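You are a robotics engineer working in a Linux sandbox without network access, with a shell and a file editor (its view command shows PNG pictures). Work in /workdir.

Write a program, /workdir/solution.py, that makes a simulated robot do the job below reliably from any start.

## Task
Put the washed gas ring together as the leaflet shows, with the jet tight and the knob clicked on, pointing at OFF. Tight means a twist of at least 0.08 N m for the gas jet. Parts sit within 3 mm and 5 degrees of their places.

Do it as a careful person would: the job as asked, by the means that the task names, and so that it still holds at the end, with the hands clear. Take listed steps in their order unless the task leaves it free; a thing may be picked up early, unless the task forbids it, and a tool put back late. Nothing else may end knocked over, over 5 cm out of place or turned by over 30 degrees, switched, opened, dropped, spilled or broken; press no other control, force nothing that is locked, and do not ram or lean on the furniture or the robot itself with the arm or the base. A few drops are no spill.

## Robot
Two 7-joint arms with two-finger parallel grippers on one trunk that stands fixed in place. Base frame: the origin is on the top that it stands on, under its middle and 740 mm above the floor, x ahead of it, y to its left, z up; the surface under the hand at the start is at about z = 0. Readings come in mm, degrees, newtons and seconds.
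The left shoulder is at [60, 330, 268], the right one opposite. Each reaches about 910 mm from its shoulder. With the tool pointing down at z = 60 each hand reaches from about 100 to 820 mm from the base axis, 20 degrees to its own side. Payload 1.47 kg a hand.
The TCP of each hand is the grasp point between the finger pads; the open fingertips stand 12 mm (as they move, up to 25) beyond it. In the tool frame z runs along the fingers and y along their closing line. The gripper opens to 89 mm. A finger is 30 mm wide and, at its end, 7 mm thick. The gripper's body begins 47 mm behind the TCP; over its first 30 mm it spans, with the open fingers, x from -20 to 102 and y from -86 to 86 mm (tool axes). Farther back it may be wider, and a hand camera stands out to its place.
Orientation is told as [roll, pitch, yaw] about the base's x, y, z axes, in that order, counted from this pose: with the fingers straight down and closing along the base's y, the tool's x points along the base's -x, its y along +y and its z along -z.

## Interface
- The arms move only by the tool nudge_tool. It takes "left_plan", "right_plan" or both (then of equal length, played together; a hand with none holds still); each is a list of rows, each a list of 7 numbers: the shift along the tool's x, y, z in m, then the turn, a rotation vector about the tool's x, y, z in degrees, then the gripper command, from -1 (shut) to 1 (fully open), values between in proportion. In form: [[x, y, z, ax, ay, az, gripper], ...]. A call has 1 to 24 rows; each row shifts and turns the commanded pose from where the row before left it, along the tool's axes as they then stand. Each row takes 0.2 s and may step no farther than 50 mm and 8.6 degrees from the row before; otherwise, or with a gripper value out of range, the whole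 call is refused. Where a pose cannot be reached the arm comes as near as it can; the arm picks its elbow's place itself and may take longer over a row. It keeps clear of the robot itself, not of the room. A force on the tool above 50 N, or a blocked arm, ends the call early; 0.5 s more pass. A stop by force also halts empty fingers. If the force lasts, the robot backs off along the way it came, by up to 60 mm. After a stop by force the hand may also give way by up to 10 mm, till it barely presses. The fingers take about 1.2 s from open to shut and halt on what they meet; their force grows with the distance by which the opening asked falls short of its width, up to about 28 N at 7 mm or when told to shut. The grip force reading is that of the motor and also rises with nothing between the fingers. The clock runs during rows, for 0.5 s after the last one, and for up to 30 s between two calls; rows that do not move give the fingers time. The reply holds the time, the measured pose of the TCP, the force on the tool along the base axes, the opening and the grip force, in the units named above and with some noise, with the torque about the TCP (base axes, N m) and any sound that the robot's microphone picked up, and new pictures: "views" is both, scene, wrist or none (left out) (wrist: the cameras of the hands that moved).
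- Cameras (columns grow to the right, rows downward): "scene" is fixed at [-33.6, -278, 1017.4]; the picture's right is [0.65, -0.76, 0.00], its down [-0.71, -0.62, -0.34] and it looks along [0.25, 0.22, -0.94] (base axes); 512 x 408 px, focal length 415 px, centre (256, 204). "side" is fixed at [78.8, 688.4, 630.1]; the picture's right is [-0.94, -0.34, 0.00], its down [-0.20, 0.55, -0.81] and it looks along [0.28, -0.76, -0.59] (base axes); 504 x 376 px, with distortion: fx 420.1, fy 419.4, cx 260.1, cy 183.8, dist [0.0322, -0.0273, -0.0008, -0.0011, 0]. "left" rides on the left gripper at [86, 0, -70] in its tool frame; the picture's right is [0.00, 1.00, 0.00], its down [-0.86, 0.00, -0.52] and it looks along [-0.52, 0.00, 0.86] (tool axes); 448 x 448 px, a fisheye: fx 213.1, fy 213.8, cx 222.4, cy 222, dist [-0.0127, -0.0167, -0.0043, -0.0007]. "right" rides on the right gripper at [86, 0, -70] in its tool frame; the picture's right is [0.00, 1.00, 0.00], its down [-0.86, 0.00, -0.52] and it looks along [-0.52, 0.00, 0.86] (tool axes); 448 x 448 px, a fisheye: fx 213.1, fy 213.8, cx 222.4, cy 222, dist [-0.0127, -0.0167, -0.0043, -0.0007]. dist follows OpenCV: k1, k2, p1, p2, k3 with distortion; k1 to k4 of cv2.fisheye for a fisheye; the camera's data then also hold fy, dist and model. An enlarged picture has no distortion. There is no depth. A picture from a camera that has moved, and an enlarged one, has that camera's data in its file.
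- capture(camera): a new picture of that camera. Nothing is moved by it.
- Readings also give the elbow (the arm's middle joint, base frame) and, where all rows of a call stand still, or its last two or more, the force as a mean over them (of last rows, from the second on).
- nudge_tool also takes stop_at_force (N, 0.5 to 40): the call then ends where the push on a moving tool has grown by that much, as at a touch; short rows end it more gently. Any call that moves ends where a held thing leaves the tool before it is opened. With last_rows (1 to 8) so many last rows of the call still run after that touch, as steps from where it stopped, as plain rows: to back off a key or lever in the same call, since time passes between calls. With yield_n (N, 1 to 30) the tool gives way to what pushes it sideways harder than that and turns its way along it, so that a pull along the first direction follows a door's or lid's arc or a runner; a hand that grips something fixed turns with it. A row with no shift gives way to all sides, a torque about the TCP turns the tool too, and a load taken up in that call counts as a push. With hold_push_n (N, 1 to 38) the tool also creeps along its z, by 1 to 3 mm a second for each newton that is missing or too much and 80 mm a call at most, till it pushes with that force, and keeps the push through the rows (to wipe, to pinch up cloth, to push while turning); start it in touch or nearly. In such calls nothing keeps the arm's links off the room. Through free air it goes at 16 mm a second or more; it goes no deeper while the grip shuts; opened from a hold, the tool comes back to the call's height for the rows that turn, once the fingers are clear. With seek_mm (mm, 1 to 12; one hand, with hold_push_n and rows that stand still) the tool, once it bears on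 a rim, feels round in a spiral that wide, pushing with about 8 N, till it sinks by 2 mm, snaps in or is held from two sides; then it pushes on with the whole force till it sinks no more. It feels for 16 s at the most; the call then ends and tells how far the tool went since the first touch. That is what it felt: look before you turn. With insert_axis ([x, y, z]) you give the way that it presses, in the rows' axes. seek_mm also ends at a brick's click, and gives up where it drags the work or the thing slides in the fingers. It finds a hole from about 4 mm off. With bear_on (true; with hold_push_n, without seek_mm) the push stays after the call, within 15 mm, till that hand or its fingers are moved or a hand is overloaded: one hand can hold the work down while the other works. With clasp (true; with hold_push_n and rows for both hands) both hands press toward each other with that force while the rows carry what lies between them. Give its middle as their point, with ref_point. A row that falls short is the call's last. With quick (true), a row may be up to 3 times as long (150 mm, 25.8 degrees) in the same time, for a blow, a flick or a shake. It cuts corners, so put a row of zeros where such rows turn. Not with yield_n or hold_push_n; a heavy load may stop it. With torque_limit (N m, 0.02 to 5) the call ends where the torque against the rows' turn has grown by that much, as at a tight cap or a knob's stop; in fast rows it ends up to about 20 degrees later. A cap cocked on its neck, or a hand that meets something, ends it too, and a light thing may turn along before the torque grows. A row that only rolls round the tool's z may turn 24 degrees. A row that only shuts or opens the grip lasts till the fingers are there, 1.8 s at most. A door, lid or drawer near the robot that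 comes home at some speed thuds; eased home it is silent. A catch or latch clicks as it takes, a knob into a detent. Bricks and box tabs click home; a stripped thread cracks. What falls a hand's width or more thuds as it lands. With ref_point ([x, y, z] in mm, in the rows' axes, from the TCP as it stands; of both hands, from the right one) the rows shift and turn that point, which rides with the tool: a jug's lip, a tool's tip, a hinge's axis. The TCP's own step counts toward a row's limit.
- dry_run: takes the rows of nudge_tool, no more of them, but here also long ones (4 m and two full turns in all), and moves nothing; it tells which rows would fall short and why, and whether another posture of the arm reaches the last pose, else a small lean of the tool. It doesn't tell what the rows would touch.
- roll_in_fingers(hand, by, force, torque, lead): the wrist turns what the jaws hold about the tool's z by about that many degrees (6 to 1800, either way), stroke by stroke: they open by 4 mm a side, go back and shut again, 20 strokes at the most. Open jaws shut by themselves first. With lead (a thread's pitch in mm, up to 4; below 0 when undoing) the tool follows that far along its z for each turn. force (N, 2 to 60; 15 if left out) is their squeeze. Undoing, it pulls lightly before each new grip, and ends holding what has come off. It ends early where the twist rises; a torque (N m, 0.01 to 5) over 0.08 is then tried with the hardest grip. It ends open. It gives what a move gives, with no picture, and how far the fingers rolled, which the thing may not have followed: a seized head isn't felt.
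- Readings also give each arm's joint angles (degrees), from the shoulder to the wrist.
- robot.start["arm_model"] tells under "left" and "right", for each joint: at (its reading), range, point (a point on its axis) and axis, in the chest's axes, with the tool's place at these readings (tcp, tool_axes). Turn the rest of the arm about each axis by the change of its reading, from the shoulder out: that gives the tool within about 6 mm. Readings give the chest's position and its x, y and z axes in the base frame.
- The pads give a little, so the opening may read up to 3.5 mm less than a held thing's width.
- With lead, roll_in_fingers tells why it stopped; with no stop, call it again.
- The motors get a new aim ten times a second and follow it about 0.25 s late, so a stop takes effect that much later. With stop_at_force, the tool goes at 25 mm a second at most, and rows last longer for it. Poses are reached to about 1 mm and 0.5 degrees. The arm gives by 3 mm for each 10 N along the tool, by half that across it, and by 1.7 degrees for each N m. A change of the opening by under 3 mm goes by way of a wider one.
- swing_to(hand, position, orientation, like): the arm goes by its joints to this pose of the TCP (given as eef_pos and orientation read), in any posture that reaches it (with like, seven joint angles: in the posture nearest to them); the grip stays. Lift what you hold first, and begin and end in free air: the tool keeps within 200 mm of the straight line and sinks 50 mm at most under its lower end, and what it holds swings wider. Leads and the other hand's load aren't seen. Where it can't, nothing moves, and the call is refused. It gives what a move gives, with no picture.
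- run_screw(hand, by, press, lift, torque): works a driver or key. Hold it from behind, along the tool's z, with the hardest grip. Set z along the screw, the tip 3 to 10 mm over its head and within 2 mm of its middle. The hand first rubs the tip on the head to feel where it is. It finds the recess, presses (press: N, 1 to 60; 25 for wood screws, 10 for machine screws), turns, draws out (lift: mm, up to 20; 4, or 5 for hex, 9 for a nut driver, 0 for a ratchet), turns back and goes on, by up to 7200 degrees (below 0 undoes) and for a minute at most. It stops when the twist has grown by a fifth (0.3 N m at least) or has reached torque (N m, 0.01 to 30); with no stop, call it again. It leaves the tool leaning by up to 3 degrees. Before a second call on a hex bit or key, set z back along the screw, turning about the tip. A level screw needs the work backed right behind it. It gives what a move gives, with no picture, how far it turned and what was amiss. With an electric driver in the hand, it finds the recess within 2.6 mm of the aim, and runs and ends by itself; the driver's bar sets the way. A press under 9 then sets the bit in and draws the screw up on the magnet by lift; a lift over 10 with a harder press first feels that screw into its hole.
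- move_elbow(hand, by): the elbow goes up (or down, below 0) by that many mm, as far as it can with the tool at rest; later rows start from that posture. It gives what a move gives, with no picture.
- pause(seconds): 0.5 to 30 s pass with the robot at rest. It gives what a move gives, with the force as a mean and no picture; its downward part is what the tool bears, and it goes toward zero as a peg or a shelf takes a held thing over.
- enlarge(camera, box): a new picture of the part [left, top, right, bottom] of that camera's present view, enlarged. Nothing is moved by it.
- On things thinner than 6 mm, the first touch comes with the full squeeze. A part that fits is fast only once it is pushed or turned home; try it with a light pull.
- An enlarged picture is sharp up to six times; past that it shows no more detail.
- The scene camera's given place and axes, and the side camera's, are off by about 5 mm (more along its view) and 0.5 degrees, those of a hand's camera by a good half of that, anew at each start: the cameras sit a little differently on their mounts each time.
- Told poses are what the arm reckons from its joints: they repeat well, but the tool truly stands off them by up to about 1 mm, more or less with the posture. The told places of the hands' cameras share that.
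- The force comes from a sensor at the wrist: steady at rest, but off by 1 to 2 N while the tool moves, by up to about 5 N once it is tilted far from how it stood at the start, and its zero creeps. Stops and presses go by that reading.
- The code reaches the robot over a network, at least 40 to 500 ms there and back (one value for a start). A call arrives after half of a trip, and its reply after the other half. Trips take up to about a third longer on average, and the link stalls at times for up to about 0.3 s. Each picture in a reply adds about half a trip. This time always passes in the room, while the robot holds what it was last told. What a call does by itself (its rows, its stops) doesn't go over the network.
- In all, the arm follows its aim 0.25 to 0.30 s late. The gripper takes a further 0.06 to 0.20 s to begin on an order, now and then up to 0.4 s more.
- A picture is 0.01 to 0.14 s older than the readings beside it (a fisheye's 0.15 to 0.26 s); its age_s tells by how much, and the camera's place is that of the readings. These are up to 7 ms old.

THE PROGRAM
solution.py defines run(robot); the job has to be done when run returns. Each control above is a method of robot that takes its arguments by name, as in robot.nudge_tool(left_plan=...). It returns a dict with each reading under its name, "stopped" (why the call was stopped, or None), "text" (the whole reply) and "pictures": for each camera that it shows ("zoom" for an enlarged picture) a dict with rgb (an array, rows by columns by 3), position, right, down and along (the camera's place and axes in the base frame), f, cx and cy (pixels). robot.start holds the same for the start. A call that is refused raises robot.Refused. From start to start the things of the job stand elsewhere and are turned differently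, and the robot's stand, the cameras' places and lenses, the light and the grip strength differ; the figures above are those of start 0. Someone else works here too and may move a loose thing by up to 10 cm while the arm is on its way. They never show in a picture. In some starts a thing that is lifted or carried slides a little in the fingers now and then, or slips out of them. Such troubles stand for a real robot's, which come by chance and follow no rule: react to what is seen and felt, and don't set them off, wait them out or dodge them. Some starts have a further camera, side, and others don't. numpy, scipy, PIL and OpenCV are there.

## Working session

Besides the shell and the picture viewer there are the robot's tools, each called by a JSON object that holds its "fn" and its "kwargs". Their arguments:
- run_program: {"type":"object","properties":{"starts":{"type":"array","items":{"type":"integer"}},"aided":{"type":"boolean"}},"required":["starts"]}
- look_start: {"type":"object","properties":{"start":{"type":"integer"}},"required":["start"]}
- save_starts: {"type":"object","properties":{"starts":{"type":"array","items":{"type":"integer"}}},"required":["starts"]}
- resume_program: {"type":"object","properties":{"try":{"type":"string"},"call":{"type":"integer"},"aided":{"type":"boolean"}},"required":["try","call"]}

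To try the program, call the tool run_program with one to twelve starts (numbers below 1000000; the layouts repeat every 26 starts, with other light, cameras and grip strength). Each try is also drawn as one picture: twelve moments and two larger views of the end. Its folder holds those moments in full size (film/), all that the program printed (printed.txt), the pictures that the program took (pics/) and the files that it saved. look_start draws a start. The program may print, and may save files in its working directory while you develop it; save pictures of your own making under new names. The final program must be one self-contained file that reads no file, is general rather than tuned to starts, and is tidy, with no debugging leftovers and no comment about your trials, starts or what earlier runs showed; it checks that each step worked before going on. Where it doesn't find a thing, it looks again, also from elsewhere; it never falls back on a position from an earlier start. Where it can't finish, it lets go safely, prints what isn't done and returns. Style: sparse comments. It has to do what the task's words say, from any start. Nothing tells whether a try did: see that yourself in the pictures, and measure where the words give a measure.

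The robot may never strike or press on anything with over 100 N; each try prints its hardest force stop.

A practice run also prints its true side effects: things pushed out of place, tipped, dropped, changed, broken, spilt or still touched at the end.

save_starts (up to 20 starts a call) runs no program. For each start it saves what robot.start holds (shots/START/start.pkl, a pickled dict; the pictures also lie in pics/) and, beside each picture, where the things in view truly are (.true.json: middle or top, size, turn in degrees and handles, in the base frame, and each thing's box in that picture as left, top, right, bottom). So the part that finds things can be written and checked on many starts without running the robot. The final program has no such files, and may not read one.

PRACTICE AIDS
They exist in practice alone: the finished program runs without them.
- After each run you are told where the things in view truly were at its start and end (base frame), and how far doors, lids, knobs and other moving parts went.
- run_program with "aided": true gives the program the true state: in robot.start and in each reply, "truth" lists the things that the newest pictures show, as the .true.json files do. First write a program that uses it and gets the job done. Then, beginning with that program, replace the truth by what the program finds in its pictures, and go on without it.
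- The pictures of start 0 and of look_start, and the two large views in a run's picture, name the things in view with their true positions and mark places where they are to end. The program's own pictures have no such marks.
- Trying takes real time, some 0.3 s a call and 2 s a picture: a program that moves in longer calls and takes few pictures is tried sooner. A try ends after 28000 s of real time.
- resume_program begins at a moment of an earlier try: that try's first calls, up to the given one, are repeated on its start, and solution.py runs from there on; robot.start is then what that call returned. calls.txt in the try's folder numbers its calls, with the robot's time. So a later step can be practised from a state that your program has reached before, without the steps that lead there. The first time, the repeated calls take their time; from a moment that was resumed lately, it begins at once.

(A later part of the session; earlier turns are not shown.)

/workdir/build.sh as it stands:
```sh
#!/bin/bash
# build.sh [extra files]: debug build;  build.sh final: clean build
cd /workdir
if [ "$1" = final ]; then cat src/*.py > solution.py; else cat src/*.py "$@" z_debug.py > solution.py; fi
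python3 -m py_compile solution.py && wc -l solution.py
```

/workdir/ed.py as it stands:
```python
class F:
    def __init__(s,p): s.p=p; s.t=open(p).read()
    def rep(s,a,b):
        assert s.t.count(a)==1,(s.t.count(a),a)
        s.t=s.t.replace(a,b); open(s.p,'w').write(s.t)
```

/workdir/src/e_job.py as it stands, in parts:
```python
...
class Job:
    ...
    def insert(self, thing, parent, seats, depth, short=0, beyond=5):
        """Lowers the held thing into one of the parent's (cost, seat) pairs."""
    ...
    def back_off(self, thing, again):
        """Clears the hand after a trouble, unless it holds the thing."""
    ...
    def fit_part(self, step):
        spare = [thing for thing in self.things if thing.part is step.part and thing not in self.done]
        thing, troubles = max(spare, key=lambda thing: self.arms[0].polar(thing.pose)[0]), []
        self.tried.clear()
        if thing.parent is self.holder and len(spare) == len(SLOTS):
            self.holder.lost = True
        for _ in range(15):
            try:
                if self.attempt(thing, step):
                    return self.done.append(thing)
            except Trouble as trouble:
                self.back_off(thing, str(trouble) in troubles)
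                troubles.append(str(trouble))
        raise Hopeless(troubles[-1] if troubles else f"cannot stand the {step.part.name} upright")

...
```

```bash
cd /workdir; python3 - <<'E'
import sys; sys.path.insert(0,'/workdir')
from ed import F
f=F('src/e_job.py')
f.rep('''            except Trouble as trouble:
                self.back_off(thing, str(trouble) in troubles)
''','''            except Trouble as trouble:
                print(f"Trying again: {trouble}.")
                self.back_off(thing, str(trouble) in troubles)
''')
E
./build.sh final; cp solution.py clean_051.py; cat src/c_vision.py | head -340
```

```text
1653 solution.py


# ---------------------------------------------------------------- vision

Match = namedtuple("Match", "view points normals targets weights")
Fit = namedtuple("Fit", "pose score matches")
RAY = np.cumsum(np.minimum(0.7 * 1.25 ** np.arange(44), 4.0))


class View:
    """A picture with its camera. `hiding` lists (shape, pose) pairs that may cover things in it."""

    def __init__(self, picture, pose=None, hiding=()):
        told = np.column_stack([picture[k] for k in ("right", "down", "along", "position")])
        self.pose = np.r_[told, [[0, 0, 0, 1]]] if pose is None else pose
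        self.focal = np.array([picture["f"], picture.get("fy", picture["f"])])
        self.centre = np.array([picture["cx"], picture["cy"]])
        self.model, self.dist = picture.get("model"), picture.get("dist")
        self.rgb = cv2.GaussianBlur(picture["rgb"].astype(np.float32), (0, 0), 0.7)
        self.size = np.array(self.rgb.shape[1::-1])
        self.hiding = list(hiding)

    def project(self, points, camera=None):
        local = carry(inverse(self.pose if camera is None else camera), points)
        r = np.maximum(np.hypot(local[..., 0], local[..., 1]), 1e-9)
        angle = np.minimum(np.arctan2(r, local[..., 2]), 1.45)
        if self.model == "fisheye":
            spread = angle * (1 + sum(k * angle ** (2 * i + 2) for i, k in enumerate(self.dist)))
        else:
            spread = np.tan(angle)
        return self.centre + self.focal * local[..., :2] * (spread / r)[..., None] - 0.5

    def framed(self, pixels, border=3):
        inside = np.all((pixels > border) & (pixels < self.size - border), -1)
        if self.model == "fisheye":
            inside &= np.linalg.norm(pixels - self.centre, axis=-1) < self.focal[0]
        return inside

    def sees(self, points, hiding=()):
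        seen = self.framed(self.project(points))
        way = self.pose[:3, 3] - points[seen]
        distance = np.linalg.norm(way, axis=1, keepdims=True)
        rays = points[seen, None] + (way / distance)[:, None] * RAY[:, None]
        hidden = np.zeros(rays.shape[:2], bool)
        for shape, pose in [*self.hiding, *hiding]:
            hidden |= shape.solid(carry(inverse(pose), rays))
        seen[seen] = ~(hidden & (RAY < distance - 25)).any(1)
        return seen

    def edges(self, shape, pose):
        """The shape's edge points that are in sight, with their pixels and their normals in the picture."""
        points, tangents = shape.edges(carry(inverse(pose), self.pose[:3, 3]))
        seen = self.sees(carry(pose, points), [(shape, pose)])
        pixels = self.project(carry(pose, points[seen]))
        along = self.project(carry(pose, points[seen] + 0.1 * tangents[seen])) - pixels
        return points[seen], pixels, along[:, ::-1] * [1, -1] / (np.linalg.norm(along, axis=1, keepdims=True) + 1e-9)

    def colours(self, pixels):
        at = [pixels[..., 1], pixels[..., 0]]
        return np.stack([map_coordinates(self.rgb[..., c], at, order=1, mode="nearest") for c in range(3)], -1)

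    def scale(self, point):
        """Pixels to a mm at this point."""
        pixels = self.project(point + np.array([[0, 0, 0], [1, 0, 0], [0, 1, 0.0]]))
        return np.linalg.norm(pixels[1:] - pixels[0], axis=1).max()


def edge_peaks(view, pixels, normals, reach):
    """Places and strengths of the picture's edges along each normal."""
    offsets = np.arange(-reach - 2, reach + 3.0)
    along = normals[:, None, ::-1] * [1, -1]
    lines = pixels[:, None] + offsets[:, None] * normals[:, None]
    profile = sum(view.colours(lines + k * along) for k in (-1.2, 0, 1.2)) / 3
    slope = np.linalg.norm(profile[:, 2:] - profile[:, :-2], axis=-1)
    before, here, after = slope[:, :-2], slope[:, 1:-1], slope[:, 2:]
    peak = (here > before) & (here >= after)
    places = offsets[2:-2] + peak * 0.5 * (before - after) / np.minimum(before - 2 * here + after, -1e-6)
    contrast = here / (gaussian_filter1d(profile.sum(-1), 3, axis=1)[:, 2:-2] + 60)
    return places, peak * contrast ** 2 / (contrast ** 2 + 0.025 ** 2)


def best_slide(normals, strengths, reach):
    """The shift in the picture that lays most model edges on picture edges."""
    energy = gaussian_filter1d(strengths, 1.0, axis=1)
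    slides = grid([-reach] * 2, [reach] * 2, max(1.0, reach / 20))
    slides = slides[np.linalg.norm(slides, axis=1) <= reach]
    columns = np.round(slides @ normals.T).astype(int) + reach
    return slides[energy[np.arange(len(normals)), columns].sum(1).argmax()]


def fit(views, shape, pose, freedom, reach=3.0):
    """Lays the shape's edges on the pictures. `freedom` is how far the pose may be off, axis by axis."""
    start, freedom, change = pose, np.array(freedom, float), np.zeros(6)
    for stage, span in enumerate((reach, 1.2, 0.7)):
        found = []
        for view in views:
            points, pixels, normals = view.edges(shape, pose)
            if len(points) < 12:
                continue
            moved = [view.project(carry(start @ twist(change + 0.01 * e), points)) for e in np.eye(6)]
            slopes = np.einsum("kni,ni->nk", np.array(moved) - pixels, normals) / 0.01
            scale = view.scale(carry(pose, points.mean(0)))
            width = int(np.clip(span * scale, 3, 70))
            places, strengths = edge_peaks(view, pixels, normals, width)
            first = normals @ best_slide(normals, strengths, width) if stage == 0 else np.zeros(len(points))
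            found.append([view, points, pixels, normals, slopes, places, strengths, first, width, scale])
        if not found:
            return Fit(pose, 0.0, [])
        for part in (0.25, 0.2, 0.16, 0.12, 0.1, 0.08, 0.06, 0.0):
            matrix, vector, matches = np.diag(freedom ** -2), -change * freedom ** -2, []
            for view, points, pixels, normals, slopes, places, strengths, guess, width, scale in found:
                pull = strengths * np.exp(-0.5 * ((places - guess[:, None]) / max(part * width, 0.8, 0.2 * scale)) ** 2)
                target = (pull * places).sum(1) / (pull.sum(1) + 1e-9)
                weight = np.minimum(pull.sum(1), 1)
                matrix += slopes.T @ (slopes * weight[:, None]) / 4
                vector += slopes.T @ (weight * target) / 4
                matches.append(Match(view, points, normals, (normals * pixels).sum(1) + target, weight))
            step = np.linalg.solve(matrix, vector)
            for item in found:
                item[7] = item[4] @ step
        change += step
        pose = start @ twist(change)
    return Fit(pose, np.concatenate([m.weights for m in matches]).mean(), matches)


def likeness(rgb, colour):
    """How well pixels go with a colour's name, from 0 to 1."""
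    def over(value, limit, softness):
        return 0.5 + 0.5 * np.tanh((value - limit) / softness)

    r, g, b = np.moveaxis(np.log(rgb + 4), -1, 0)
    red, blue = r - g, b - g
    if colour == "brass":
        return over(-blue, 0.48, 0.1) * over(-red, -0.6, 0.1)
    if colour == "red":
        return over(red + blue, 0.3, 0.1) * over(red, 0.35, 0.1)
    if colour == "blue":
        return over(blue - red, 0.3, 0.1)
    grey = over(blue - red, -0.28, 0.08) * over(red - blue, -0.25, 0.08)
    if colour == "black":
        return grey * over(-g, -np.log(105), 0.25)
    return grey * over(g, np.log(58), 0.2)


def flatten(view, points, cell, colour, even=0.0):
    """On a level grid of points: the direction of edges (two channels) and the likeness to a colour, less `even`."""
    pixels = view.project(points).astype(np.float32)
    blur = 0.4 * cell * view.scale(points.mean((0, 1)))
    source = cv2.GaussianBlur(view.rgb, (0, 0), blur) if blur > 0.5 else view.rgb
    rgb = cv2.remap(source, pixels, None, cv2.INTER_LINEAR, borderMode=cv2.BORDER_REPLICATE)
    gx, gy = (cv2.Sobel(np.log(rgb + 20), -1, *order) / 8 for order in ((1, 0), (0, 1)))
    power = (gx ** 2 + gy ** 2).sum(-1) + 0.04 ** 2
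    fields = [(gx ** 2 - gy ** 2).sum(-1) / power, 2 * (gx * gy).sum(-1) / power, likeness(rgb, colour) - even]
    return (np.dstack(fields) * view.framed(pixels)[..., None]).astype(np.float32)


def find(view, part, centre, radius, z=0.0, turns=None, most=3):
    """Likely poses of an upright part that stands at height z near the centre, best first, with their scores."""
    size = np.abs(part.outline.points[:, :2]).max() * 1.45
    cell = max(size / 70, 0.7 / view.scale(np.r_[centre[:2], z]), radius / 350, 0.4)
    half, inner = int((radius + size) / cell), int(size / cell) + 1
    steps = np.arange(-half, half + 1) * cell
    x, y = np.meshgrid(centre[0] + steps, centre[1] + steps)
    fields = cv2.split(flatten(view, np.dstack([x, y, np.full_like(x, z + part.top)]), cell, part.colour))

    def sweep(field, points, weights):
        kernel = np.zeros((2 * inner + 1,) * 2, np.float32)
        at = np.round(points[:, :2] / cell).astype(int) + inner
        np.add.at(kernel, (at[:, 1], at[:, 0]), weights / len(points))
        return cv2.filter2D(field, -1, kernel, borderType=cv2.BORDER_CONSTANT)

    near = np.hypot(x - centre[0], y - centre[1]) <= radius
    found = []
    for yaw in part.turns if turns is None else turns:
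        rim, tangents = carry(turn(z=yaw), part.outline.points), carry(turn(z=yaw), part.outline.tangents)
        twice = 2 * np.arctan2(tangents[:, 1], tangents[:, 0])
        edges = sweep(fields[0], rim, -np.cos(twice)) + sweep(fields[1], rim, -np.sin(twice))
        score = np.maximum(edges, 0) * sweep(fields[2], carry(turn(z=yaw), part.face), 1.0) * near
        for _ in range(most):
            row, column = np.unravel_index(score.argmax(), score.shape)
            found.append((score[row, column], shift(x[row, column], y[row, column], z) @ turn(z=yaw)))
            cv2.circle(score, (int(column), int(row)), inner // 3 + 2, 0, -1)
    best = []
    for score, pose in sorted(found, key=lambda item: -item[0]):
        if score > 0.08 and all(apart(pose, other) > size / 4 or pose[:2, 0] @ other[:2, 0] < 0 for _, other in best):
            best.append((score, pose))
    return best[:most]


class Plan(View):
    """A view redrawn from straight above, with pixels of `cell` mm at the centre's height, as evidence for a part."""

    def __init__(self, view, part, centre, radius, cell):
        self.part, self.cell, self.reach = part, cell, int(1.25 * part.size / cell) + 4
        n, eye = int(radius / cell) + self.reach, view.pose[:3, 3]
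        self.pose, self.size, self.model, self.hiding = shift(*eye) @ DOWN, np.full(2, 2 * n + 1), None, []
        self.focal = np.full(2, (eye[2] - centre[2]) / cell)
        self.centre = n + 0.5 + (centre[:2] - eye[:2]) * (1, -1) / cell
        offsets = np.dstack(np.meshgrid(np.arange(n, -n - 1, -1) * cell, np.arange(-n, n + 1) * cell))
        self.offsets = offsets[self.reach:-self.reach, self.reach:-self.reach]
        fields = flatten(view, centre + offsets @ np.eye(2, 3), cell, part.colour, 0.5)
        grain, tone = fields[..., :2], fields[..., 2]
        for shape, pose in view.hiding:
            points = carry(pose, shape.hull)
            points = points[points[:, 2] < eye[2] - 40]
            hides = self.paint(self.project(points[points[:, 2] > centre[2]]), 12 / cell)
            tone[hides] = np.maximum(tone[hides], 0)
            if shape.colour in (part.colour, None):
                same = self.paint(self.project(points), 12 / cell)
                tone[same] = np.minimum(tone[same], 0)
            if len(shape.points) and len(points):
                grain[self.paint(self.edges(shape, pose)[1], 4)] *= 0.2
        self.fields = fields

    def paint(self, pixels, width):
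        mask = np.zeros(self.size, np.uint8)
        column, row = pixels[self.framed(pixels, 1)].round().astype(int).T
        mask[row, column] = 1
        return cv2.dilate(mask, np.ones((int(width) | 1,) * 2, np.uint8)) > 0

    def evidence(self, pose):
        """How much speaks for the part in this pose, shifted by each of the offsets."""
        def cells(pixels):
            return tuple(np.clip(pixels.round().astype(int) - self.size // 2 + self.reach, 0, 2 * self.reach).T[::-1])

        _, pixels, normals = self.edges(self.part, pose)
        kernel = np.zeros((2 * self.reach + 1, 2 * self.reach + 1, 3), np.float32)
        twice = 2 * np.arctan2(normals[:, 1], normals[:, 0])
        kernel[..., :2][cells(pixels)] = np.c_[np.cos(twice), np.sin(twice)]
        body = np.zeros(kernel.shape[:2], np.uint8)
        body[cells(self.project(carry(pose, self.part.hull)))] = 1
        body = cv2.morphologyEx(body, cv2.MORPH_CLOSE, np.ones((int(5 / self.cell) | 1,) * 2, np.uint8))
        fringe = cv2.dilate(body, np.ones((7, 7), np.uint8)) - body
        kernel[..., 2] = 0.2 * (body - fringe * (body.sum() / fringe.sum()))
        return cv2.matchTemplate(self.fields, kernel, cv2.TM_CCORR) * self.cell / self.part.size


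def best_offset(plans, pose, allowed=1):
    score = allowed * np.mean([plan.evidence(pose) for plan in plans], 0)
    best = np.unravel_index(score.argmax(), score.shape)
    return score[best], shift(*plans[0].offsets[best])


def climb(views, part, pose):
    """Turns, raises and shifts the pose for as long as the evidence for it grows."""
    plans = [Plan(view, part, carry(pose, part.middle), 12, max(part.size / 24, 0.6)) for view in views]
    score, offset = best_offset(plans, pose)
    for step in (12, 12, 12, 6, 6, 3):
        for move in np.r_[np.eye(6)[2:], -np.eye(6)[2:]] * step * (0, 0, 0.4, 1, 1, 1):
            middle = shift(*carry(pose, part.middle))
            other = middle @ twist(move) @ inverse(middle) @ pose
            if (found := best_offset(plans, other))[0] > score:
                (score, offset), pose = found, other
    return score, offset @ pose


def differ(part, a, b):
    """Whether two poses of a part are far apart or unlike."""
    change = inverse(a) @ b
    angle = np.linalg.norm(untwist(change)[3:]) if part.spin else tilt(change)
    return angle > 40 or np.linalg.norm(carry(change, part.middle) - part.middle) > 25


def rummage(views, part, centre, radius, terrain, most=8):
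    """(evidence, pose) pairs, best first, for a part that may lie any way up on the table or on the terrain."""
    found, distinct = [], []
    for floor in (0, 30, 60, 85, 110):
        middle = np.r_[centre[:2], floor + 12]
        plans = [Plan(view, part, middle, radius, max(part.size / 20, radius / 140, 0.7)) for view in views]
        allowed = np.linalg.norm(plans[0].offsets, axis=-1) <= radius
        if floor:
            shelf = cKDTree(terrain[np.abs(terrain[:, 2] - floor) < 12, :2])
            allowed &= shelf.query(centre[:2] + plans[0].offsets)[0] < 8 + part.size / 3
        for pose in part.attitudes(30) if allowed.any() else ():
            pose = shift(*centre[:2], floor) @ pose
            score, offset = best_offset(plans, pose, allowed)
            found.append((score, offset @ pose))
    for _, pose in sorted(found, key=lambda item: -item[0]):
        if len(distinct) < most and all(differ(part, pose, other) for other in distinct):
            distinct.append(pose)
    return sorted((climb(views, part, pose) for pose in distinct), key=lambda item: -item[0])


def settle(views, part, guesses):
    """The poses, best first, in which the part can be laid well on the pictures, starting from the guesses."""
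    rated = []
    for pose in guesses:
        for reach in (5, 2):
            found = fit(views, part, pose, (4, 4, 4, 8, 8, 8), reach)
            pose = found.pose
        plans = [Plan(view, part, carry(pose, part.middle), 0, max(part.size / 40, 0.5)) for view in views]
        rating = found.score * best_offset(plans, pose)[0]
        if found.score > 0.45 and rating > 2.2 or part is SUPPORT and found.score > 0.62:  # it may be black on black
            rated.append((rating, shift(z=max(-lowest(part, pose), 0)) @ right_way_up(part, pose)))
    return [pose for _, pose in sorted(rated, key=lambda item: -item[0])]


def right_way_up(part, pose):
    """The tube and the flame ring are the same either way up."""
    if part in (TUBE, RING) and tilt(pose) > 90:
        return pose @ shift(z=2 * part.middle[2]) @ turn(x=180)
    return pose


def turned_to_mark(view, pose):
    """The knob's pose with x along its white mark."""
    poses = [pose @ turn(z=yaw) for yaw in range(0, 360, 3)]
    lines = np.array([carry(each, grid([5, 0, 25], [14, 0, 25], 1)) for each in poses])
    whiteness = np.percentile(view.colours(view.project(lines)).min(-1), 25, axis=1)
    return poses[gaussian_filter1d(whiteness, 1.5, mode="wrap").argmax()]


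def spot(view, part, centre, radius):
    """The fits of an upright part on the table near the centre, each scored by outline, colour and edges."""
    fits = []
    for score, pose in find(view, part, centre, radius):
        if part is KNOB:
            pose = turned_to_mark(view, pose)
        found = fit([view], part, pose, (3, 3, 1, 0.01, 0.01, 3), 3)
        fits.append(found._replace(pose=level(found.pose, 0), score=found.score * score ** 0.3))
    return fits


def calibrate(fits, body):
    """What to add to the hand camera's place, and the body's pose, from views all round the body."""
    matches = [match for found in fits for match in found.matches]
    leeway = np.r_[[4, 4, 6, 0.4, 0.4, 0.4], [50, 50, 0.3, 0.1, 0.1, 10], ([0.2] * 3 + [0.03] * 3) * len(matches)]

    def misses(x):
        pose, out = body @ twist(x[6:12]), [x / leeway]
        for m, own in zip(matches, x[12:].reshape(-1, 6)):
            pixels = m.view.project(carry(pose, m.points), m.view.pose @ twist(x[:6] + own))
            miss = ((pixels * m.normals).sum(1) - m.targets) * np.sqrt(m.weights)
            out.append(miss / (1 + miss ** 2) ** 0.25)
        return np.concatenate(out)

    x = least_squares(misses, np.zeros(len(leeway)), method="lm").x
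    return twist(x[:6]), level(body @ twist(x[6:12]), 0)
```

{"fn": "run_program", "kwargs": {"starts": [412,413,414,415,416,417,418,419,420,421,422,423]}}

```text
start 412: the program ran to its end; ended at 889 s after 437 calls; force stops 0; side effects: none; picture: runs/051_start412/film.png
truly, at the start (base frame, mm): spill dish middle [365.0, 220.0, 10.0], turned 158.0 degrees; mixing tube middle [83.0, 138.0, 15.0], turned 113.0 degrees; burner head middle [377.0, -223.0, 12.0], turned -97.0 degrees; flame ring middle [203.0, 246.0, 6.0], turned -173.0 degrees; ring cover middle [248.0, -219.0, 7.0], turned -89.0 degrees; inner crown middle [81.0, -63.0, 8.0], turned 91.0 degrees; flame cap middle [106.0, -205.0, 8.0], turned 169.0 degrees; pot support middle [207.0, -329.0, 47.0], turned -93.0 degrees; pot support middle [253.0, -331.0, 47.0], turned -93.0 degrees; pot support middle [299.0, -333.0, 47.0], turned -93.0 degrees; pot support middle [345.0, -335.0, 47.0], turned -93.0 degrees; gas jet middle [223.0, 128.0, 10.0], turned 127.0 degrees; gas knob middle [164.0, 134.0, 13.0], turned -14.0 degrees; leaflet middle [584.0, -25.0, 133.0], turned -90.0 degrees; gas ring body middle [352.0, -25.0, 38.0], turned -90.0 degrees; blue draining holder middle [276.0, -336.0, 16.0], turned -93.0 degrees
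truly, at the end (base frame, mm): spill dish middle [363.0, -24.0, 68.0], turned -143.0 degrees; mixing tube middle [362.0, -24.0, 79.0], turned 54.0 degrees; burner head middle [362.0, -25.0, 86.0], turned -67.0 degrees; flame ring middle [363.0, -25.0, 93.0], turned 144.0 degrees; ring cover middle [363.0, -25.0, 101.0], turned -74.0 degrees; inner crown middle [362.0, -25.0, 100.0], turned 61.0 degrees; flame cap middle [362.0, -25.0, 110.0], turned 154.0 degrees; pot support middle [314.0, -73.0, 92.0], turned -135.0 degrees; pot support middle [314.0, 23.0, 92.0], turned 135.0 degrees; pot support middle [410.0, -73.0, 92.0], turned -45.0 degrees; pot support middle [410.0, 23.0, 92.0], turned 45.0 degrees; gas jet middle [362.0, -25.0, 74.0], turned 81.0 degrees; gas knob middle [250.0, -25.0, 73.0], turned -90.0 degrees; mill spindle middle [138.0, -647.0, 88.0], turned -90.0 degrees; foil-wrapped potato middle [293.0, 490.0, 24.0], turned 6.0 degrees; blue roasting pan middle [330.0, 715.0, 26.0], turned -90.0 degrees
Trying again: the right arm was stopped (stopped in row 11 (right hand): the held thing left the tool; the commanded pose is now the measured one).
The gas ring is together.

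start 413: the program ran to its end; ended at 711 s after 396 calls; force stops 0; side effects: none; picture: runs/051_start413/film.png
truly, at the start (base frame, mm): spill dish middle [449.0, 178.0, 10.0], turned -95.0 degrees; mixing tube middle [155.0, -248.0, 15.0], turned -48.0 degrees; burner head middle [464.0, -203.0, 12.0], turned -83.0 degrees; flame ring middle [274.0, 196.0, 6.0], turned -111.0 degrees; ring cover middle [306.0, -209.0, 7.0], turned -99.0 degrees; inner crown middle [160.0, -63.0, 8.0], turned 81.0 degrees; flame cap middle [174.0, -155.0, 8.0], turned -46.0 degrees; pot support middle [234.0, -342.0, 47.0], turned -81.0 degrees; pot support middle [279.0, -335.0, 47.0], turned -81.0 degrees; pot support middle [325.0, -328.0, 47.0], turned -81.0 degrees; pot support middle [370.0, -321.0, 47.0], turned -81.0 degrees; gas jet middle [164.0, 122.0, 10.0], turned -105.0 degrees; gas knob middle [116.0, 198.0, 13.0], turned -24.0 degrees; gas ring body middle [402.0, -25.0, 38.0], turned -90.0 degrees; foil-wrapped potato middle [343.0, 404.0, 24.0], turned 12.0 degrees; blue draining holder middle [303.0, -335.0, 16.0], turned -81.0 degrees
truly, at the end (base frame, mm): spill dish middle [412.0, -25.0, 68.0], turned -109.0 degrees; mixing tube middle [412.0, -25.0, 79.0], turned -47.0 degrees; burner head middle [412.0, -24.0, 86.0], turned -53.0 degrees; flame ring middle [412.0, -24.0, 93.0], turned -140.0 degrees; ring cover middle [412.0, -25.0, 101.0], turned -83.0 degrees; inner crown middle [412.0, -25.0, 100.0], turned 67.0 degrees; flame cap middle [412.0, -25.0, 110.0], turned -61.0 degrees; pot support middle [364.0, -73.0, 92.0], turned -135.0 degrees; pot support middle [364.0, 23.0, 92.0], turned 135.0 degrees;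 pot support middle [460.0, -73.0, 92.0], turned -45.0 degrees; pot support middle [460.0, 23.0, 92.0], turned 45.0 degrees; gas jet middle [412.0, -25.0, 74.0], turned -135.0 degrees; gas knob middle [300.0, -25.0, 73.0], turned -90.0 degrees; foil-wrapped potato middle [343.0, 490.0, 24.0], turned 6.0 degrees; mill spindle middle [188.0, -647.0, 88.0], turned -90.0 degrees; blue roasting pan middle [380.0, 715.0, 26.0], turned -90.0 degrees
The gas ring is together.

start 414: the program ran to its end; ended at 688 s after 383 calls; force stops 0; side effects: none; picture: runs/051_start414/film.png
truly, at the start (base frame, mm): spill dish middle [446.0, 95.0, 10.0], turned 176.0 degrees; mixing tube middle [207.0, -451.0, 15.0], turned 167.0 degrees; burner head middle [408.0, -327.0, 12.0], turned -94.0 degrees; flame ring middle [269.0, 149.0, 6.0], turned 168.0 degrees; ring cover middle [268.0, -312.0, 7.0], turned -81.0 degrees; inner crown middle [174.0, 35.0, 8.0], turned 4.0 degrees; flame cap middle [212.0, -177.0, 8.0], turned -81.0 degrees; pot support middle [316.0, -438.0, 47.0], turned -89.0 degrees; pot support middle [362.0, -437.0, 47.0], turned -89.0 degrees; pot support middle [408.0, -436.0, 47.0], turned -89.0 degrees; pot support middle [454.0, -435.0, 47.0], turned -89.0 degrees; gas jet middle [151.0, -83.0, 10.0], turned -64.0 degrees; gas knob middle [107.0, 42.0, 13.0], turned -146.0 degrees; gas ring body middle [402.0, -125.0, 38.0], turned -90.0 degrees; leaflet middle [634.0, -125.0, 133.0], turned -90.0 degrees; blue draining holder middle [385.0, -440.0, 16.0], turned -89.0 degrees
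truly, at the end (base frame, mm): spill dish middle [411.0, -124.0, 68.0], turned 161.0 degrees; mixing tube middle [412.0, -124.0, 79.0], turned -148.0 degrees; burner head middle [413.0, -125.0, 86.0], turned -179.0 degrees; flame ring middle [413.0, -124.0, 93.0], turned 123.0 degrees; ring cover middle [412.0, -124.0, 101.0], turned -67.0 degrees; inner crown middle [413.0, -124.0, 100.0], turned -41.0 degrees; flame cap middle [413.0, -125.0, 110.0], turned -96.0 degrees; pot support middle [364.0, -173.0, 92.0], turned -135.0 degrees; pot support middle [364.0, -77.0, 92.0], turned 135.0 degrees; pot support middle [460.0, -173.0, 92.0], turned -45.0 degrees; pot support middle [460.0, -77.0, 92.0], turned 45.0 degrees; gas jet middle [412.0, -125.0, 74.0], turned -93.0 degrees; gas knob middle [300.0, -125.0, 73.0], turned -90.0 degrees; blue roasting pan middle [380.0, 615.0, 26.0], turned -90.0 degrees; mill spindle middle [188.0, -747.0, 88.0], turned -90.0 degrees; salt grinding ring middle [113.0, -667.0, 8.0], turned -90.0 degrees
Trying again: the right arm was stopped (stopped in row 10 (right hand): the held thing left the tool; the commanded pose is now the measured one).
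The gas ring is together.

start 415: the program ran to its end; ended at 756 s after 431 calls; force stops 0; side effects: none; picture: runs/051_start415/film.png
truly, at the start (base frame, mm): spill dish middle [444.0, -99.0, 10.0], turned -176.0 degrees; mixing tube middle [234.0, -476.0, 15.0], turned -176.0 degrees; burner head middle [412.0, -562.0, 12.0], turned -97.0 degrees; flame ring middle [287.0, -116.0, 6.0], turned -178.0 degrees; ring cover middle [272.0, -572.0, 7.0], turned -95.0 degrees; inner crown middle [162.0, -379.0, 8.0], turned -32.0 degrees; flame cap middle [119.0, -600.0, 8.0], turned -77.0 degrees; pot support middle [269.0, -679.0, 47.0], turned -90.0 degrees; pot support middle [315.0, -679.0, 47.0], turned -90.0 degrees; pot support middle [361.0, -679.0, 47.0], turned -90.0 degrees; pot support middle [407.0, -679.0, 47.0], turned -90.0 degrees; gas jet middle [142.0, -266.0, 10.0], turned 50.0 degrees; gas knob middle [224.0, -232.0, 13.0], turned 26.0 degrees; foil-wrapped potato middle [343.0, 54.0, 24.0], turned 12.0 degrees; top nut middle [130.0, -837.0, 9.0], turned -90.0 degrees; potato rack middle [508.0, 97.0, 28.0], turned -90.0 degrees
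truly, at the end (base frame, mm): spill dish middle [411.0, -375.0, 68.0], turned 124.0 degrees; mixing tube middle [412.0, -375.0, 79.0], turned -161.0 degrees; burner head middle [412.0, -375.0, 86.0], turned -60.0 degrees; flame ring middle [412.0, -375.0, 93.0], turned 136.0 degrees; ring cover middle [412.0, -375.0, 101.0], turned -65.0 degrees; inner crown middle [412.0, -375.0, 100.0], turned -60.0 degrees; flame cap middle [412.0, -375.0, 110.0], turned -32.0 degrees; pot support middle [364.0, -423.0, 92.0], turned -135.0 degrees; pot support middle [365.0, -327.0, 92.0], turned 135.0 degrees; pot support middle [460.0, -423.0, 92.0], turned -45.0 degrees; pot support middle [460.0, -327.0, 92.0], turned 45.0 degrees; gas jet middle [412.0, -375.0, 74.0], turned -7.0 degrees; gas knob middle [300.0, -375.0, 73.0], turned -90.0 degrees; top nut middle [130.0, -837.0, 9.0], turned -90.0 degrees; white mill head middle [218.0, -823.0, 17.0], turned -90.0 degrees; blue roasting pan middle [380.0, 365.0, 26.0], turned -90.0 degrees
Trying again: the right arm was stopped (stopped in row 7 (right hand): the held thing left the tool; the commanded pose is now the measured one).
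The gas ring is together.

start 416: the program ran to its end; ended at 942 s after 452 calls; force stops 0; side effects: none; picture: runs/051_start416/film.png
truly, at the start (base frame, mm): spill dish middle [453.0, 150.0, 10.0], turned -88.0 degrees; mixing tube middle [257.0, 91.0, 15.0], turned -151.0 degrees; burner head middle [466.0, -260.0, 12.0], turned -86.0 degrees; flame ring middle [267.0, 232.0, 6.0], turned -88.0 degrees; ring cover middle [316.0, -265.0, 7.0], turned -90.0 degrees; inner crown middle [229.0, -367.0, 8.0], turned 1.0 degrees; flame cap middle [123.0, -212.0, 8.0], turned 114.0 degrees; pot support middle [296.0, -389.0, 47.0], turned -85.0 degrees; pot support middle [342.0, -385.0, 47.0], turned -85.0 degrees; pot support middle [387.0, -381.0, 47.0], turned -85.0 degrees; pot support middle [433.0, -377.0, 47.0], turned -85.0 degrees; gas jet middle [215.0, 7.0, 10.0], turned -77.0 degrees; gas knob middle [103.0, 8.0, 13.0], turned 134.0 degrees; blue draining holder middle [365.0, -387.0, 16.0], turned -85.0 degrees; gas ring body middle [402.0, -75.0, 38.0], turned -90.0 degrees; mill collar middle [313.0, -517.0, 10.0], turned -90.0 degrees
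truly, at the end (base frame, mm): spill dish middle [412.0, -74.0, 68.0], turned -161.0 degrees; mixing tube middle [412.0, -75.0, 79.0], turned 164.0 degrees; burner head middle [412.0, -74.0, 86.0], turned -57.0 degrees; flame ring middle [413.0, -75.0, 93.0], turned -132.0 degrees; ring cover middle [413.0, -74.0, 101.0], turned -60.0 degrees; inner crown middle [412.0, -75.0, 100.0], turned 91.0 degrees; flame cap middle [413.0, -74.0, 110.0], turned 84.0 degrees; pot support middle [364.0, -122.0, 92.0], turned -135.0 degrees; pot support middle [364.0, -27.0, 92.0], turned 135.0 degrees; pot support middle [459.0, -123.0, 92.0], turned -45.0 degrees; pot support middle [460.0, -27.0, 92.0], turned 45.0 degrees; gas jet middle [412.0, -75.0, 74.0], turned -106.0 degrees; gas knob middle [300.0, -75.0, 73.0], turned -90.0 degrees; blue roasting pan middle [380.0, 665.0, 26.0], turned -90.0 degrees; mill spindle middle [188.0, -697.0, 88.0], turned -90.0 degrees; foil-wrapped potato middle [343.0, 440.0, 24.0], turned 6.0 degrees
Trying again: the fingers met something over the gas knob.
Trying again: the gas knob is not where it was.
The gas ring is together.

start 417: the program ran to its end; ended at 967 s after 562 calls; force stops 0; side effects: none; picture: runs/051_start417/film.png
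truly, at the start (base frame, mm): spill dish middle [418.0, 22.0, 10.0], turned -89.0 degrees; mixing tube middle [148.0, -438.0, 15.0], turned -122.0 degrees; burner head middle [461.0, -359.0, 12.0], turned -88.0 degrees; flame ring middle [242.0, 114.0, 6.0], turned 18.0 degrees; ring cover middle [329.0, -369.0, 7.0], turned -88.0 degrees; inner crown middle [207.0, -316.0, 8.0], turned 42.0 degrees; flame cap middle [107.0, -86.0, 8.0], turned -126.0 degrees; pot support middle [296.0, -473.0, 47.0], turned -95.0 degrees; pot support middle [341.0, -477.0, 47.0], turned -95.0 degrees; pot support middle [387.0, -482.0, 47.0], turned -95.0 degrees; pot support middle [433.0, -486.0, 47.0], turned -95.0 degrees; gas jet middle [296.0, 12.0, 10.0], turned -134.0 degrees; gas knob middle [243.0, 11.0, 13.0], turned -170.0 degrees; leaflet middle [634.0, -175.0, 133.0], turned -90.0 degrees; gas ring body middle [402.0, -175.0, 38.0], turned -90.0 degrees; foil-wrapped potato middle [343.0, 254.0, 24.0], turned 12.0 degrees
truly, at the end (base frame, mm): spill dish middle [413.0, -175.0, 68.0], turned -148.0 degrees; mixing tube middle [413.0, -174.0, 79.0], turned -51.0 degrees; burner head middle [412.0, -174.0, 86.0], turned -57.0 degrees; flame ring middle [413.0, -175.0, 93.0], turned -59.0 degrees; ring cover middle [413.0, -174.0, 101.0], turned -57.0 degrees; inner crown middle [412.0, -175.0, 100.0], turned 56.0 degrees; flame cap middle [412.0, -175.0, 110.0], turned -170.0 degrees; pot support middle [364.0, -223.0, 92.0], turned -135.0 degrees; pot support middle [364.0, -127.0, 92.0], turned 135.0 degrees; pot support middle [460.0, -223.0, 92.0], turned -45.0 degrees; pot support middle [460.0, -127.0, 92.0], turned 45.0 degrees; gas jet middle [412.0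, -175.0, 74.0], turned -163.0 degrees; gas knob middle [300.0, -175.0, 73.0], turned -90.0 degrees; blue roasting pan middle [380.0, 565.0, 26.0], turned -90.0 degrees; salt grinding ring middle [113.0, -717.0, 8.0], turned -90.0 degrees; mill spindle middle [188.0, -797.0, 88.0], turned -90.0 degrees
Trying again: the right arm was stopped (stopped in row 8 (right hand): the held thing left the tool; the commanded pose is now the measured one).
Trying again: the flame ring does not go into its place.
Trying again: the right arm was stopped (stopped in row 19 (right hand): the held thing left the tool; the commanded pose is now the measured one).
The gas ring is together.

start 418: the program ran to its end; ended at 753 s after 363 calls; force stops 0; side effects: none; picture: runs/051_start418/film.png
truly, at the start (base frame, mm): spill dish middle [445.0, 131.0, 10.0], turned -85.0 degrees; mixing tube middle [213.0, -132.0, 15.0], turned -84.0 degrees; burner head middle [451.0, -268.0, 12.0], turned -70.0 degrees; flame ring middle [283.0, 155.0, 6.0], turned -91.0 degrees; ring cover middle [254.0, -276.0, 7.0], turned -103.0 degrees; inner crown middle [175.0, 144.0, 8.0], turned 38.0 degrees; flame cap middle [83.0, -66.0, 8.0], turned 99.0 degrees; pot support middle [292.0, -394.0, 47.0], turned -88.0 degrees; pot support middle [338.0, -393.0, 47.0], turned -88.0 degrees; pot support middle [384.0, -392.0, 47.0], turned -88.0 degrees; pot support middle [430.0, -390.0, 47.0], turned -88.0 degrees; gas jet middle [157.0, 7.0, 10.0], turned -40.0 degrees; gas knob middle [191.0, 67.0, 13.0], turned -97.0 degrees; gas ring body middle [402.0, -75.0, 38.0], turned -90.0 degrees; leaflet middle [634.0, -75.0, 133.0], turned -90.0 degrees; foil-wrapped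 potato middle [343.0, 354.0, 24.0], turned 12.0 degrees
truly, at the end (base frame, mm): spill dish middle [412.0, -75.0, 68.0], turned -115.0 degrees; mixing tube middle [413.0, -75.0, 79.0], turned -85.0 degrees; burner head middle [413.0, -74.0, 86.0], turned -40.0 degrees; flame ring middle [413.0, -74.0, 93.0], turned -137.0 degrees; ring cover middle [413.0, -75.0, 101.0], turned -88.0 degrees; inner crown middle [412.0, -74.0, 100.0], turned -3.0 degrees; flame cap middle [412.0, -75.0, 110.0], turned 69.0 degrees; pot support middle [364.0, -123.0, 92.0], turned -135.0 degrees; pot support middle [364.0, -27.0, 92.0], turned 135.0 degrees; pot support middle [460.0, -123.0, 92.0], turned -45.0 degrees; pot support middle [460.0, -27.0, 92.0], turned 45.0 degrees; gas jet middle [412.0, -75.0, 74.0], turned -69.0 degrees; gas knob middle [300.0, -75.0, 73.0], turned -90.0 degrees; blue roasting pan middle [380.0, 665.0, 26.0], turned -90.0 degrees; mill spindle middle [188.0, -697.0, 88.0], turned -90.0 degrees; foil-wrapped potato middle [343.0, 440.0, 24.0], turned 6.0 degrees
Trying again: the spill dish is not where it was.
The gas ring is together.

start 419: the program ran to its end; ended at 816 s after 388 calls; force stops 0; side effects: none; picture: runs/051_start419/film.png
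truly, at the start (base frame, mm): spill dish middle [430.0, 206.0, 10.0], turned -25.0 degrees; mixing tube middle [175.0, 40.0, 15.0], turned -29.0 degrees; burner head middle [539.0, -366.0, 12.0], turned 165.0 degrees; flame ring middle [243.0, 222.0, 6.0], turned -107.0 degrees; ring cover middle [328.0, -265.0, 7.0], turned -77.0 degrees; inner crown middle [178.0, -310.0, 8.0], turned -11.0 degrees; flame cap middle [210.0, -161.0, 8.0], turned -84.0 degrees; pot support middle [251.0, -389.0, 47.0], turned -87.0 degrees; pot support middle [297.0, -386.0, 47.0], turned -87.0 degrees; pot support middle [343.0, -384.0, 47.0], turned -87.0 degrees; pot support middle [389.0, -381.0, 47.0], turned -87.0 degrees; gas jet middle [179.0, -45.0, 10.0], turned 59.0 degrees; gas knob middle [296.0, 70.0, 13.0], turned 13.0 degrees; gas ring body middle [402.0, -75.0, 38.0], turned -90.0 degrees; foil-wrapped potato middle [343.0, 354.0, 24.0], turned 12.0 degrees; leaflet middle [634.0, -75.0, 133.0], turned -90.0 degrees
truly, at the end (base frame, mm): spill dish middle [411.0, -75.0, 68.0], turned -38.0 degrees; mixing tube middle [412.0, -74.0, 79.0], turned -74.0 degrees; burner head middle [412.0, -75.0, 86.0], turned -150.0 degrees; flame ring middle [412.0, -75.0, 93.0], turned -153.0 degrees; ring cover middle [413.0, -75.0, 101.0], turned -48.0 degrees; inner crown middle [412.0, -74.0, 100.0], turned 4.0 degrees; flame cap middle [413.0, -75.0, 110.0], turned -85.0 degrees; pot support middle [364.0, -123.0, 93.0], turned -135.0 degrees; pot support middle [364.0, -27.0, 92.0], turned 135.0 degrees; pot support middle [460.0, -123.0, 92.0], turned -45.0 degrees; pot support middle [460.0, -27.0, 92.0], turned 45.0 degrees; gas jet middle [412.0, -75.0, 74.0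], turned 28.0 degrees; gas knob middle [300.0, -75.0, 73.0], turned -90.0 degrees; blue roasting pan middle [380.0, 665.0, 26.0], turned -90.0 degrees; mill spindle middle [188.0, -697.0, 88.0], turned -90.0 degrees; foil-wrapped potato middle [343.0, 440.0, 24.0], turned 6.0 degrees
Trying again: the spill dish is not where it was.
The gas ring is together.

start 420: the program ran to its end; ended at 687 s after 373 calls; force stops 0; side effects: none; picture: runs/051_start420/film.png
truly, at the start (base frame, mm): spill dish middle [440.0, 154.0, 10.0], turned -98.0 degrees; mixing tube middle [94.0, -231.0, 15.0], turned -29.0 degrees; burner head middle [457.0, -255.0, 12.0], turned -82.0 degrees; flame ring middle [264.0, 213.0, 6.0], turned 160.0 degrees; ring cover middle [316.0, -265.0, 7.0], turned -90.0 degrees; inner crown middle [140.0, -145.0, 8.0], turned -24.0 degrees; flame cap middle [193.0, -36.0, 8.0], turned 158.0 degrees; pot support middle [246.0, -376.0, 47.0], turned -87.0 degrees; pot support middle [292.0, -374.0, 47.0], turned -87.0 degrees; pot support middle [338.0, -372.0, 47.0], turned -87.0 degrees; pot support middle [384.0, -369.0, 47.0], turned -87.0 degrees; gas jet middle [172.0, 50.0, 10.0], turned -151.0 degrees; gas knob middle [103.0, 82.0, 13.0], turned 40.0 degrees; gas ring body middle [402.0, -75.0, 38.0], turned -90.0 degrees; leaflet middle [634.0, -75.0, 133.0], turned -90.0 degrees; foil-wrapped potato middle [343.0, 354.0, 24.0], turned 12.0 degrees
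truly, at the end (base frame, mm): spill dish middle [411.0, -75.0, 68.0], turned -112.0 degrees; mixing tube middle [413.0, -75.0, 79.0], turned -59.0 degrees; burner head middle [412.0, -75.0, 86.0], turned -52.0 degrees; flame ring middle [413.0, -75.0, 93.0], turned 117.0 degrees; ring cover middle [413.0, -74.0, 101.0], turned -75.0 degrees; inner crown middle [412.0, -75.0, 100.0], turned -100.0 degrees; flame cap middle [412.0, -74.0, 110.0], turned 128.0 degrees; pot support middle [364.0, -123.0, 92.0], turned -135.0 degrees; pot support middle [364.0, -27.0, 92.0], turned 135.0 degrees; pot support middle [460.0, -122.0, 92.0], turned -45.0 degrees; pot support middle [460.0, -27.0, 92.0], turned 45.0 degrees; gas jet middle [412.0, -75.0, 74.0], turned 164.0 degrees; gas knob middle [300.0, -75.0, 73.0], turned -90.0 degrees; blue roasting pan middle [380.0, 665.0, 26.0], turned -90.0 degrees; mill spindle middle [188.0, -697.0, 88.0], turned -90.0 degrees; foil-wrapped potato middle [343.0, 440.0, 24.0], turned 6.0 degrees
The gas ring is together.

start 421: the program ran to its end; ended at 812 s after 436 calls; force stops 0; side effects: none; picture: runs/051_start421/film.png
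truly, at the start (base frame, mm): spill dish middle [435.0, 213.0, 10.0], turned 87.0 degrees; mixing tube middle [244.0, -225.0, 15.0], turned -145.0 degrees; burner head middle [577.0, -330.0, 12.0], turned 76.0 degrees; flame ring middle [266.0, 229.0, 6.0], turned -155.0 degrees; ring cover middle [343.0, -206.0, 7.0], turned -84.0 degrees; inner crown middle [125.0, -134.0, 8.0], turned 59.0 degrees; flame cap middle [205.0, 85.0, 8.0], turned -28.0 degrees; pot support middle [180.0, -338.0, 47.0], turned -91.0 degrees; pot support middle [226.0, -339.0, 47.0], turned -91.0 degrees; pot support middle [272.0, -340.0, 47.0], turned -91.0 degrees; pot support middle [318.0, -340.0, 47.0], turned -91.0 degrees; gas jet middle [182.0, 21.0, 10.0], turned 65.0 degrees; gas knob middle [117.0, 145.0, 13.0], turned -19.0 degrees; gas ring body middle [402.0, -25.0, 38.0], turned -90.0 degrees; foil-wrapped potato middle [343.0, 404.0, 24.0], turned 12.0 degrees; leaflet middle [634.0, -25.0, 133.0], turned -90.0 degrees
truly, at the end (base frame, mm): spill dish middle [412.0, -25.0, 68.0], turned 56.0 degrees; mixing tube middle [413.0, -25.0, 79.0], turned -131.0 degrees; burner head middle [412.0, -25.0, 86.0], turned 121.0 degrees; flame ring middle [412.0, -25.0, 93.0], turned 174.0 degrees; ring cover middle [413.0, -26.0, 101.0], turned -69.0 degrees; inner crown middle [412.0, -25.0, 100.0], turned 48.0 degrees; flame cap middle [412.0, -25.0, 110.0], turned -73.0 degrees; pot support middle [364.0, -73.0, 92.0], turned -135.0 degrees; pot support middle [364.0, 23.0, 92.0], turned 135.0 degrees; pot support middle [460.0, -73.0, 92.0], turned -45.0 degrees; pot support middle [459.0, 23.0, 92.0], turned 45.0 degrees; gas jet middle [412.0, -25.0, 74.0], turned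 35.0 degrees; gas knob middle [300.0, -25.0, 73.0], turned -90.0 degrees; foil-wrapped potato middle [343.0, 490.0, 24.0], turned 6.0 degrees; mill spindle middle [188.0, -647.0, 88.0], turned -90.0 degrees; blue roasting pan middle [380.0, 715.0, 26.0], turned -90.0 degrees
Trying again: the right arm was stopped (stopped in row 5 (right hand): the held thing left the tool; the commanded pose is now the measured one).
Trying again: the fingers met something over the pot support.
The gas ring is together.

start 422: the program ran to its end; ended at 729 s after 413 calls; force stops 0; side effects: none; picture: runs/051_start422/film.png
truly, at the start (base frame, mm): spill dish middle [422.0, -135.0, 10.0], turned -97.0 degrees; mixing tube middle [265.0, -220.0, 15.0], turned 151.0 degrees; burner head middle [457.0, -564.0, 12.0], turned -85.0 degrees; flame ring middle [243.0, -75.0, 6.0], turned -179.0 degrees; ring cover middle [311.0, -567.0, 7.0], turned -97.0 degrees; inner crown middle [187.0, -443.0, 8.0], turned -147.0 degrees; flame cap middle [87.0, -594.0, 8.0], turned 127.0 degrees; pot support middle [274.0, -689.0, 47.0], turned -87.0 degrees; pot support middle [320.0, -687.0, 47.0], turned -87.0 degrees; pot support middle [366.0, -685.0, 47.0], turned -87.0 degrees; pot support middle [412.0, -682.0, 47.0], turned -87.0 degrees; gas jet middle [164.0, -330.0, 10.0], turned -76.0 degrees; gas knob middle [158.0, -259.0, 13.0], turned 76.0 degrees; foil-wrapped potato middle [343.0, 54.0, 24.0], turned 12.0 degrees; potato rack middle [508.0, 97.0, 28.0], turned -90.0 degrees; top nut middle [130.0, -837.0, 9.0], turned -90.0 degrees
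truly, at the end (base frame, mm): spill dish middle [413.0, -375.0, 68.0], turned -157.0 degrees; mixing tube middle [413.0, -375.0, 79.0], turned 166.0 degrees; burner head middle [413.0, -375.0, 86.0], turned -71.0 degrees; flame ring middle [413.0, -375.0, 93.0], turned 166.0 degrees; ring cover middle [413.0, -375.0, 101.0], turned -51.0 degrees; inner crown middle [412.0, -375.0, 100.0], turned -71.0 degrees; flame cap middle [413.0, -375.0, 110.0], turned -143.0 degrees; pot support middle [364.0, -423.0, 92.0], turned -135.0 degrees; pot support middle [364.0, -327.0, 92.0], turned 135.0 degrees; pot support middle [460.0, -423.0, 92.0], turned -45.0 degrees; pot support middle [460.0, -327.0, 92.0], turned 45.0 degrees; gas jet middle [412.0, -375.0, 74.0], turned -150.0 degrees; gas knob middle [300.0, -375.0, 73.0], turned -90.0 degrees; top nut middle [130.0, -837.0, 9.0], turned -90.0 degrees; white mill head middle [218.0, -823.0, 17.0], turned -90.0 degrees; blue roasting pan middle [380.0, 365.0, 26.0], turned -90.0 degrees
The gas ring is together.

start 423: the program ran to its end; ended at 788 s after 386 calls; force stops 0; side effects: none; picture: runs/051_start423/film.png
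truly, at the start (base frame, mm): spill dish middle [434.0, 184.0, 10.0], turned 75.0 degrees; mixing tube middle [222.0, -35.0, 15.0], turned 65.0 degrees; burner head middle [458.0, -261.0, 12.0], turned -100.0 degrees; flame ring middle [276.0, 196.0, 6.0], turned 89.0 degrees; ring cover middle [317.0, -266.0, 7.0], turned -93.0 degrees; inner crown middle [169.0, -351.0, 8.0], turned 146.0 degrees; flame cap middle [105.0, -129.0, 8.0], turned -102.0 degrees; pot support middle [306.0, -382.0, 47.0], turned -86.0 degrees; pot support middle [352.0, -378.0, 47.0], turned -86.0 degrees; pot support middle [398.0, -375.0, 47.0], turned -86.0 degrees; pot support middle [444.0, -372.0, 47.0], turned -86.0 degrees; gas jet middle [263.0, 87.0, 10.0], turned 148.0 degrees; gas knob middle [178.0, 128.0, 13.0], turned -134.0 degrees; gas ring body middle [402.0, -75.0, 38.0], turned -90.0 degrees; leaflet middle [634.0, -75.0, 133.0], turned -90.0 degrees; foil-wrapped potato middle [343.0, 354.0, 24.0], turned 12.0 degrees
truly, at the end (base frame, mm): spill dish middle [413.0, -75.0, 68.0], turned 1.0 degrees; mixing tube middle [412.0, -75.0, 79.0], turned 35.0 degrees; burner head middle [412.0, -75.0, 86.0], turned -69.0 degrees; flame ring middle [412.0, -75.0, 93.0], turned 45.0 degrees; ring cover middle [413.0, -74.0, 101.0], turned -78.0 degrees; inner crown middle [412.0, -75.0, 100.0], turned -167.0 degrees; flame cap middle [413.0, -75.0, 110.0], turned -132.0 degrees; pot support middle [364.0, -123.0, 92.0], turned -135.0 degrees; pot support middle [364.0, -27.0, 92.0], turned 135.0 degrees; pot support middle [460.0, -123.0, 92.0], turned -45.0 degrees; pot support middle [460.0, -27.0, 92.0], turned 45.0 degrees; gas jet middle [412.0, -75.0, 74.0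], turned 118.0 degrees; gas knob middle [300.0, -75.0, 73.0], turned -90.0 degrees; blue roasting pan middle [380.0, 665.0, 26.0], turned -90.0 degrees; mill spindle middle [188.0, -697.0, 88.0], turned -90.0 degrees; foil-wrapped potato middle [343.0, 440.0, 24.0], turned 6.0 degrees
Trying again: the inner crown is not where it was.
The gas ring is together.
```

```bash
cd /workdir
python3 - <<'E'
import glob,cv2,numpy as np,json,os
def sheet(run,lo,hi,out):
    fs=[f for f in sorted(glob.glob(f'runs/{run}/pics/*_zoom.png')) if lo<=int(os.path.basename(f)[:3])<=hi]
    ims=[]
    for f in fs:
        im=cv2.imread(f); im=cv2.resize(im,(250,250)); im=(255*(im/255)**0.7).astype(np.uint8)
        cv2.putText(im,os.path.basename(f)[:3],(4,18),0,0.6,(0,255,255),2); ims.append(im)
    while len(ims)%5: ims.append(np.zeros((250,250,3),np.uint8))
    cv2.imwrite(out,np.vstack([np.hstack(ims[i:i+5]) for i in range(0,len(ims),5)]))
    print(len(fs))
sheet('051_start416',372,452,'s416.png')
E
sed -n 372,400p runs/051_start416/calls.txt | tr '\n' ';'
```

```text
18
372 797.1 s nudge_tool;373 798.7 s nudge_tool;374 799.1 s enlarge;375 800.6 s move_elbow;376 801.9 s move_elbow;377 804.0 s dry_run;378 807.4 s nudge_tool;379 807.7 s enlarge;380 808.5 s dry_run;381 811.3 s nudge_tool;382 811.7 s enlarge;383 813.5 s nudge_tool;384 816.3 s nudge_tool;385 817.9 s nudge_tool;386 819.2 s move_elbow;387 819.7 s dry_run;388 823.0 s nudge_tool;389 823.5 s enlarge;390 825.3 s move_elbow;391 826.7 s move_elbow;392 828.9 s dry_run;393 835.7 s nudge_tool;394 837.9 s nudge_tool;395 838.3 s enlarge;396 839.1 s dry_run;397 841.9 s nudge_tool;398 842.3 s enlarge;399 844.2 s nudge_tool;400 845.5 s move_elbow;
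```

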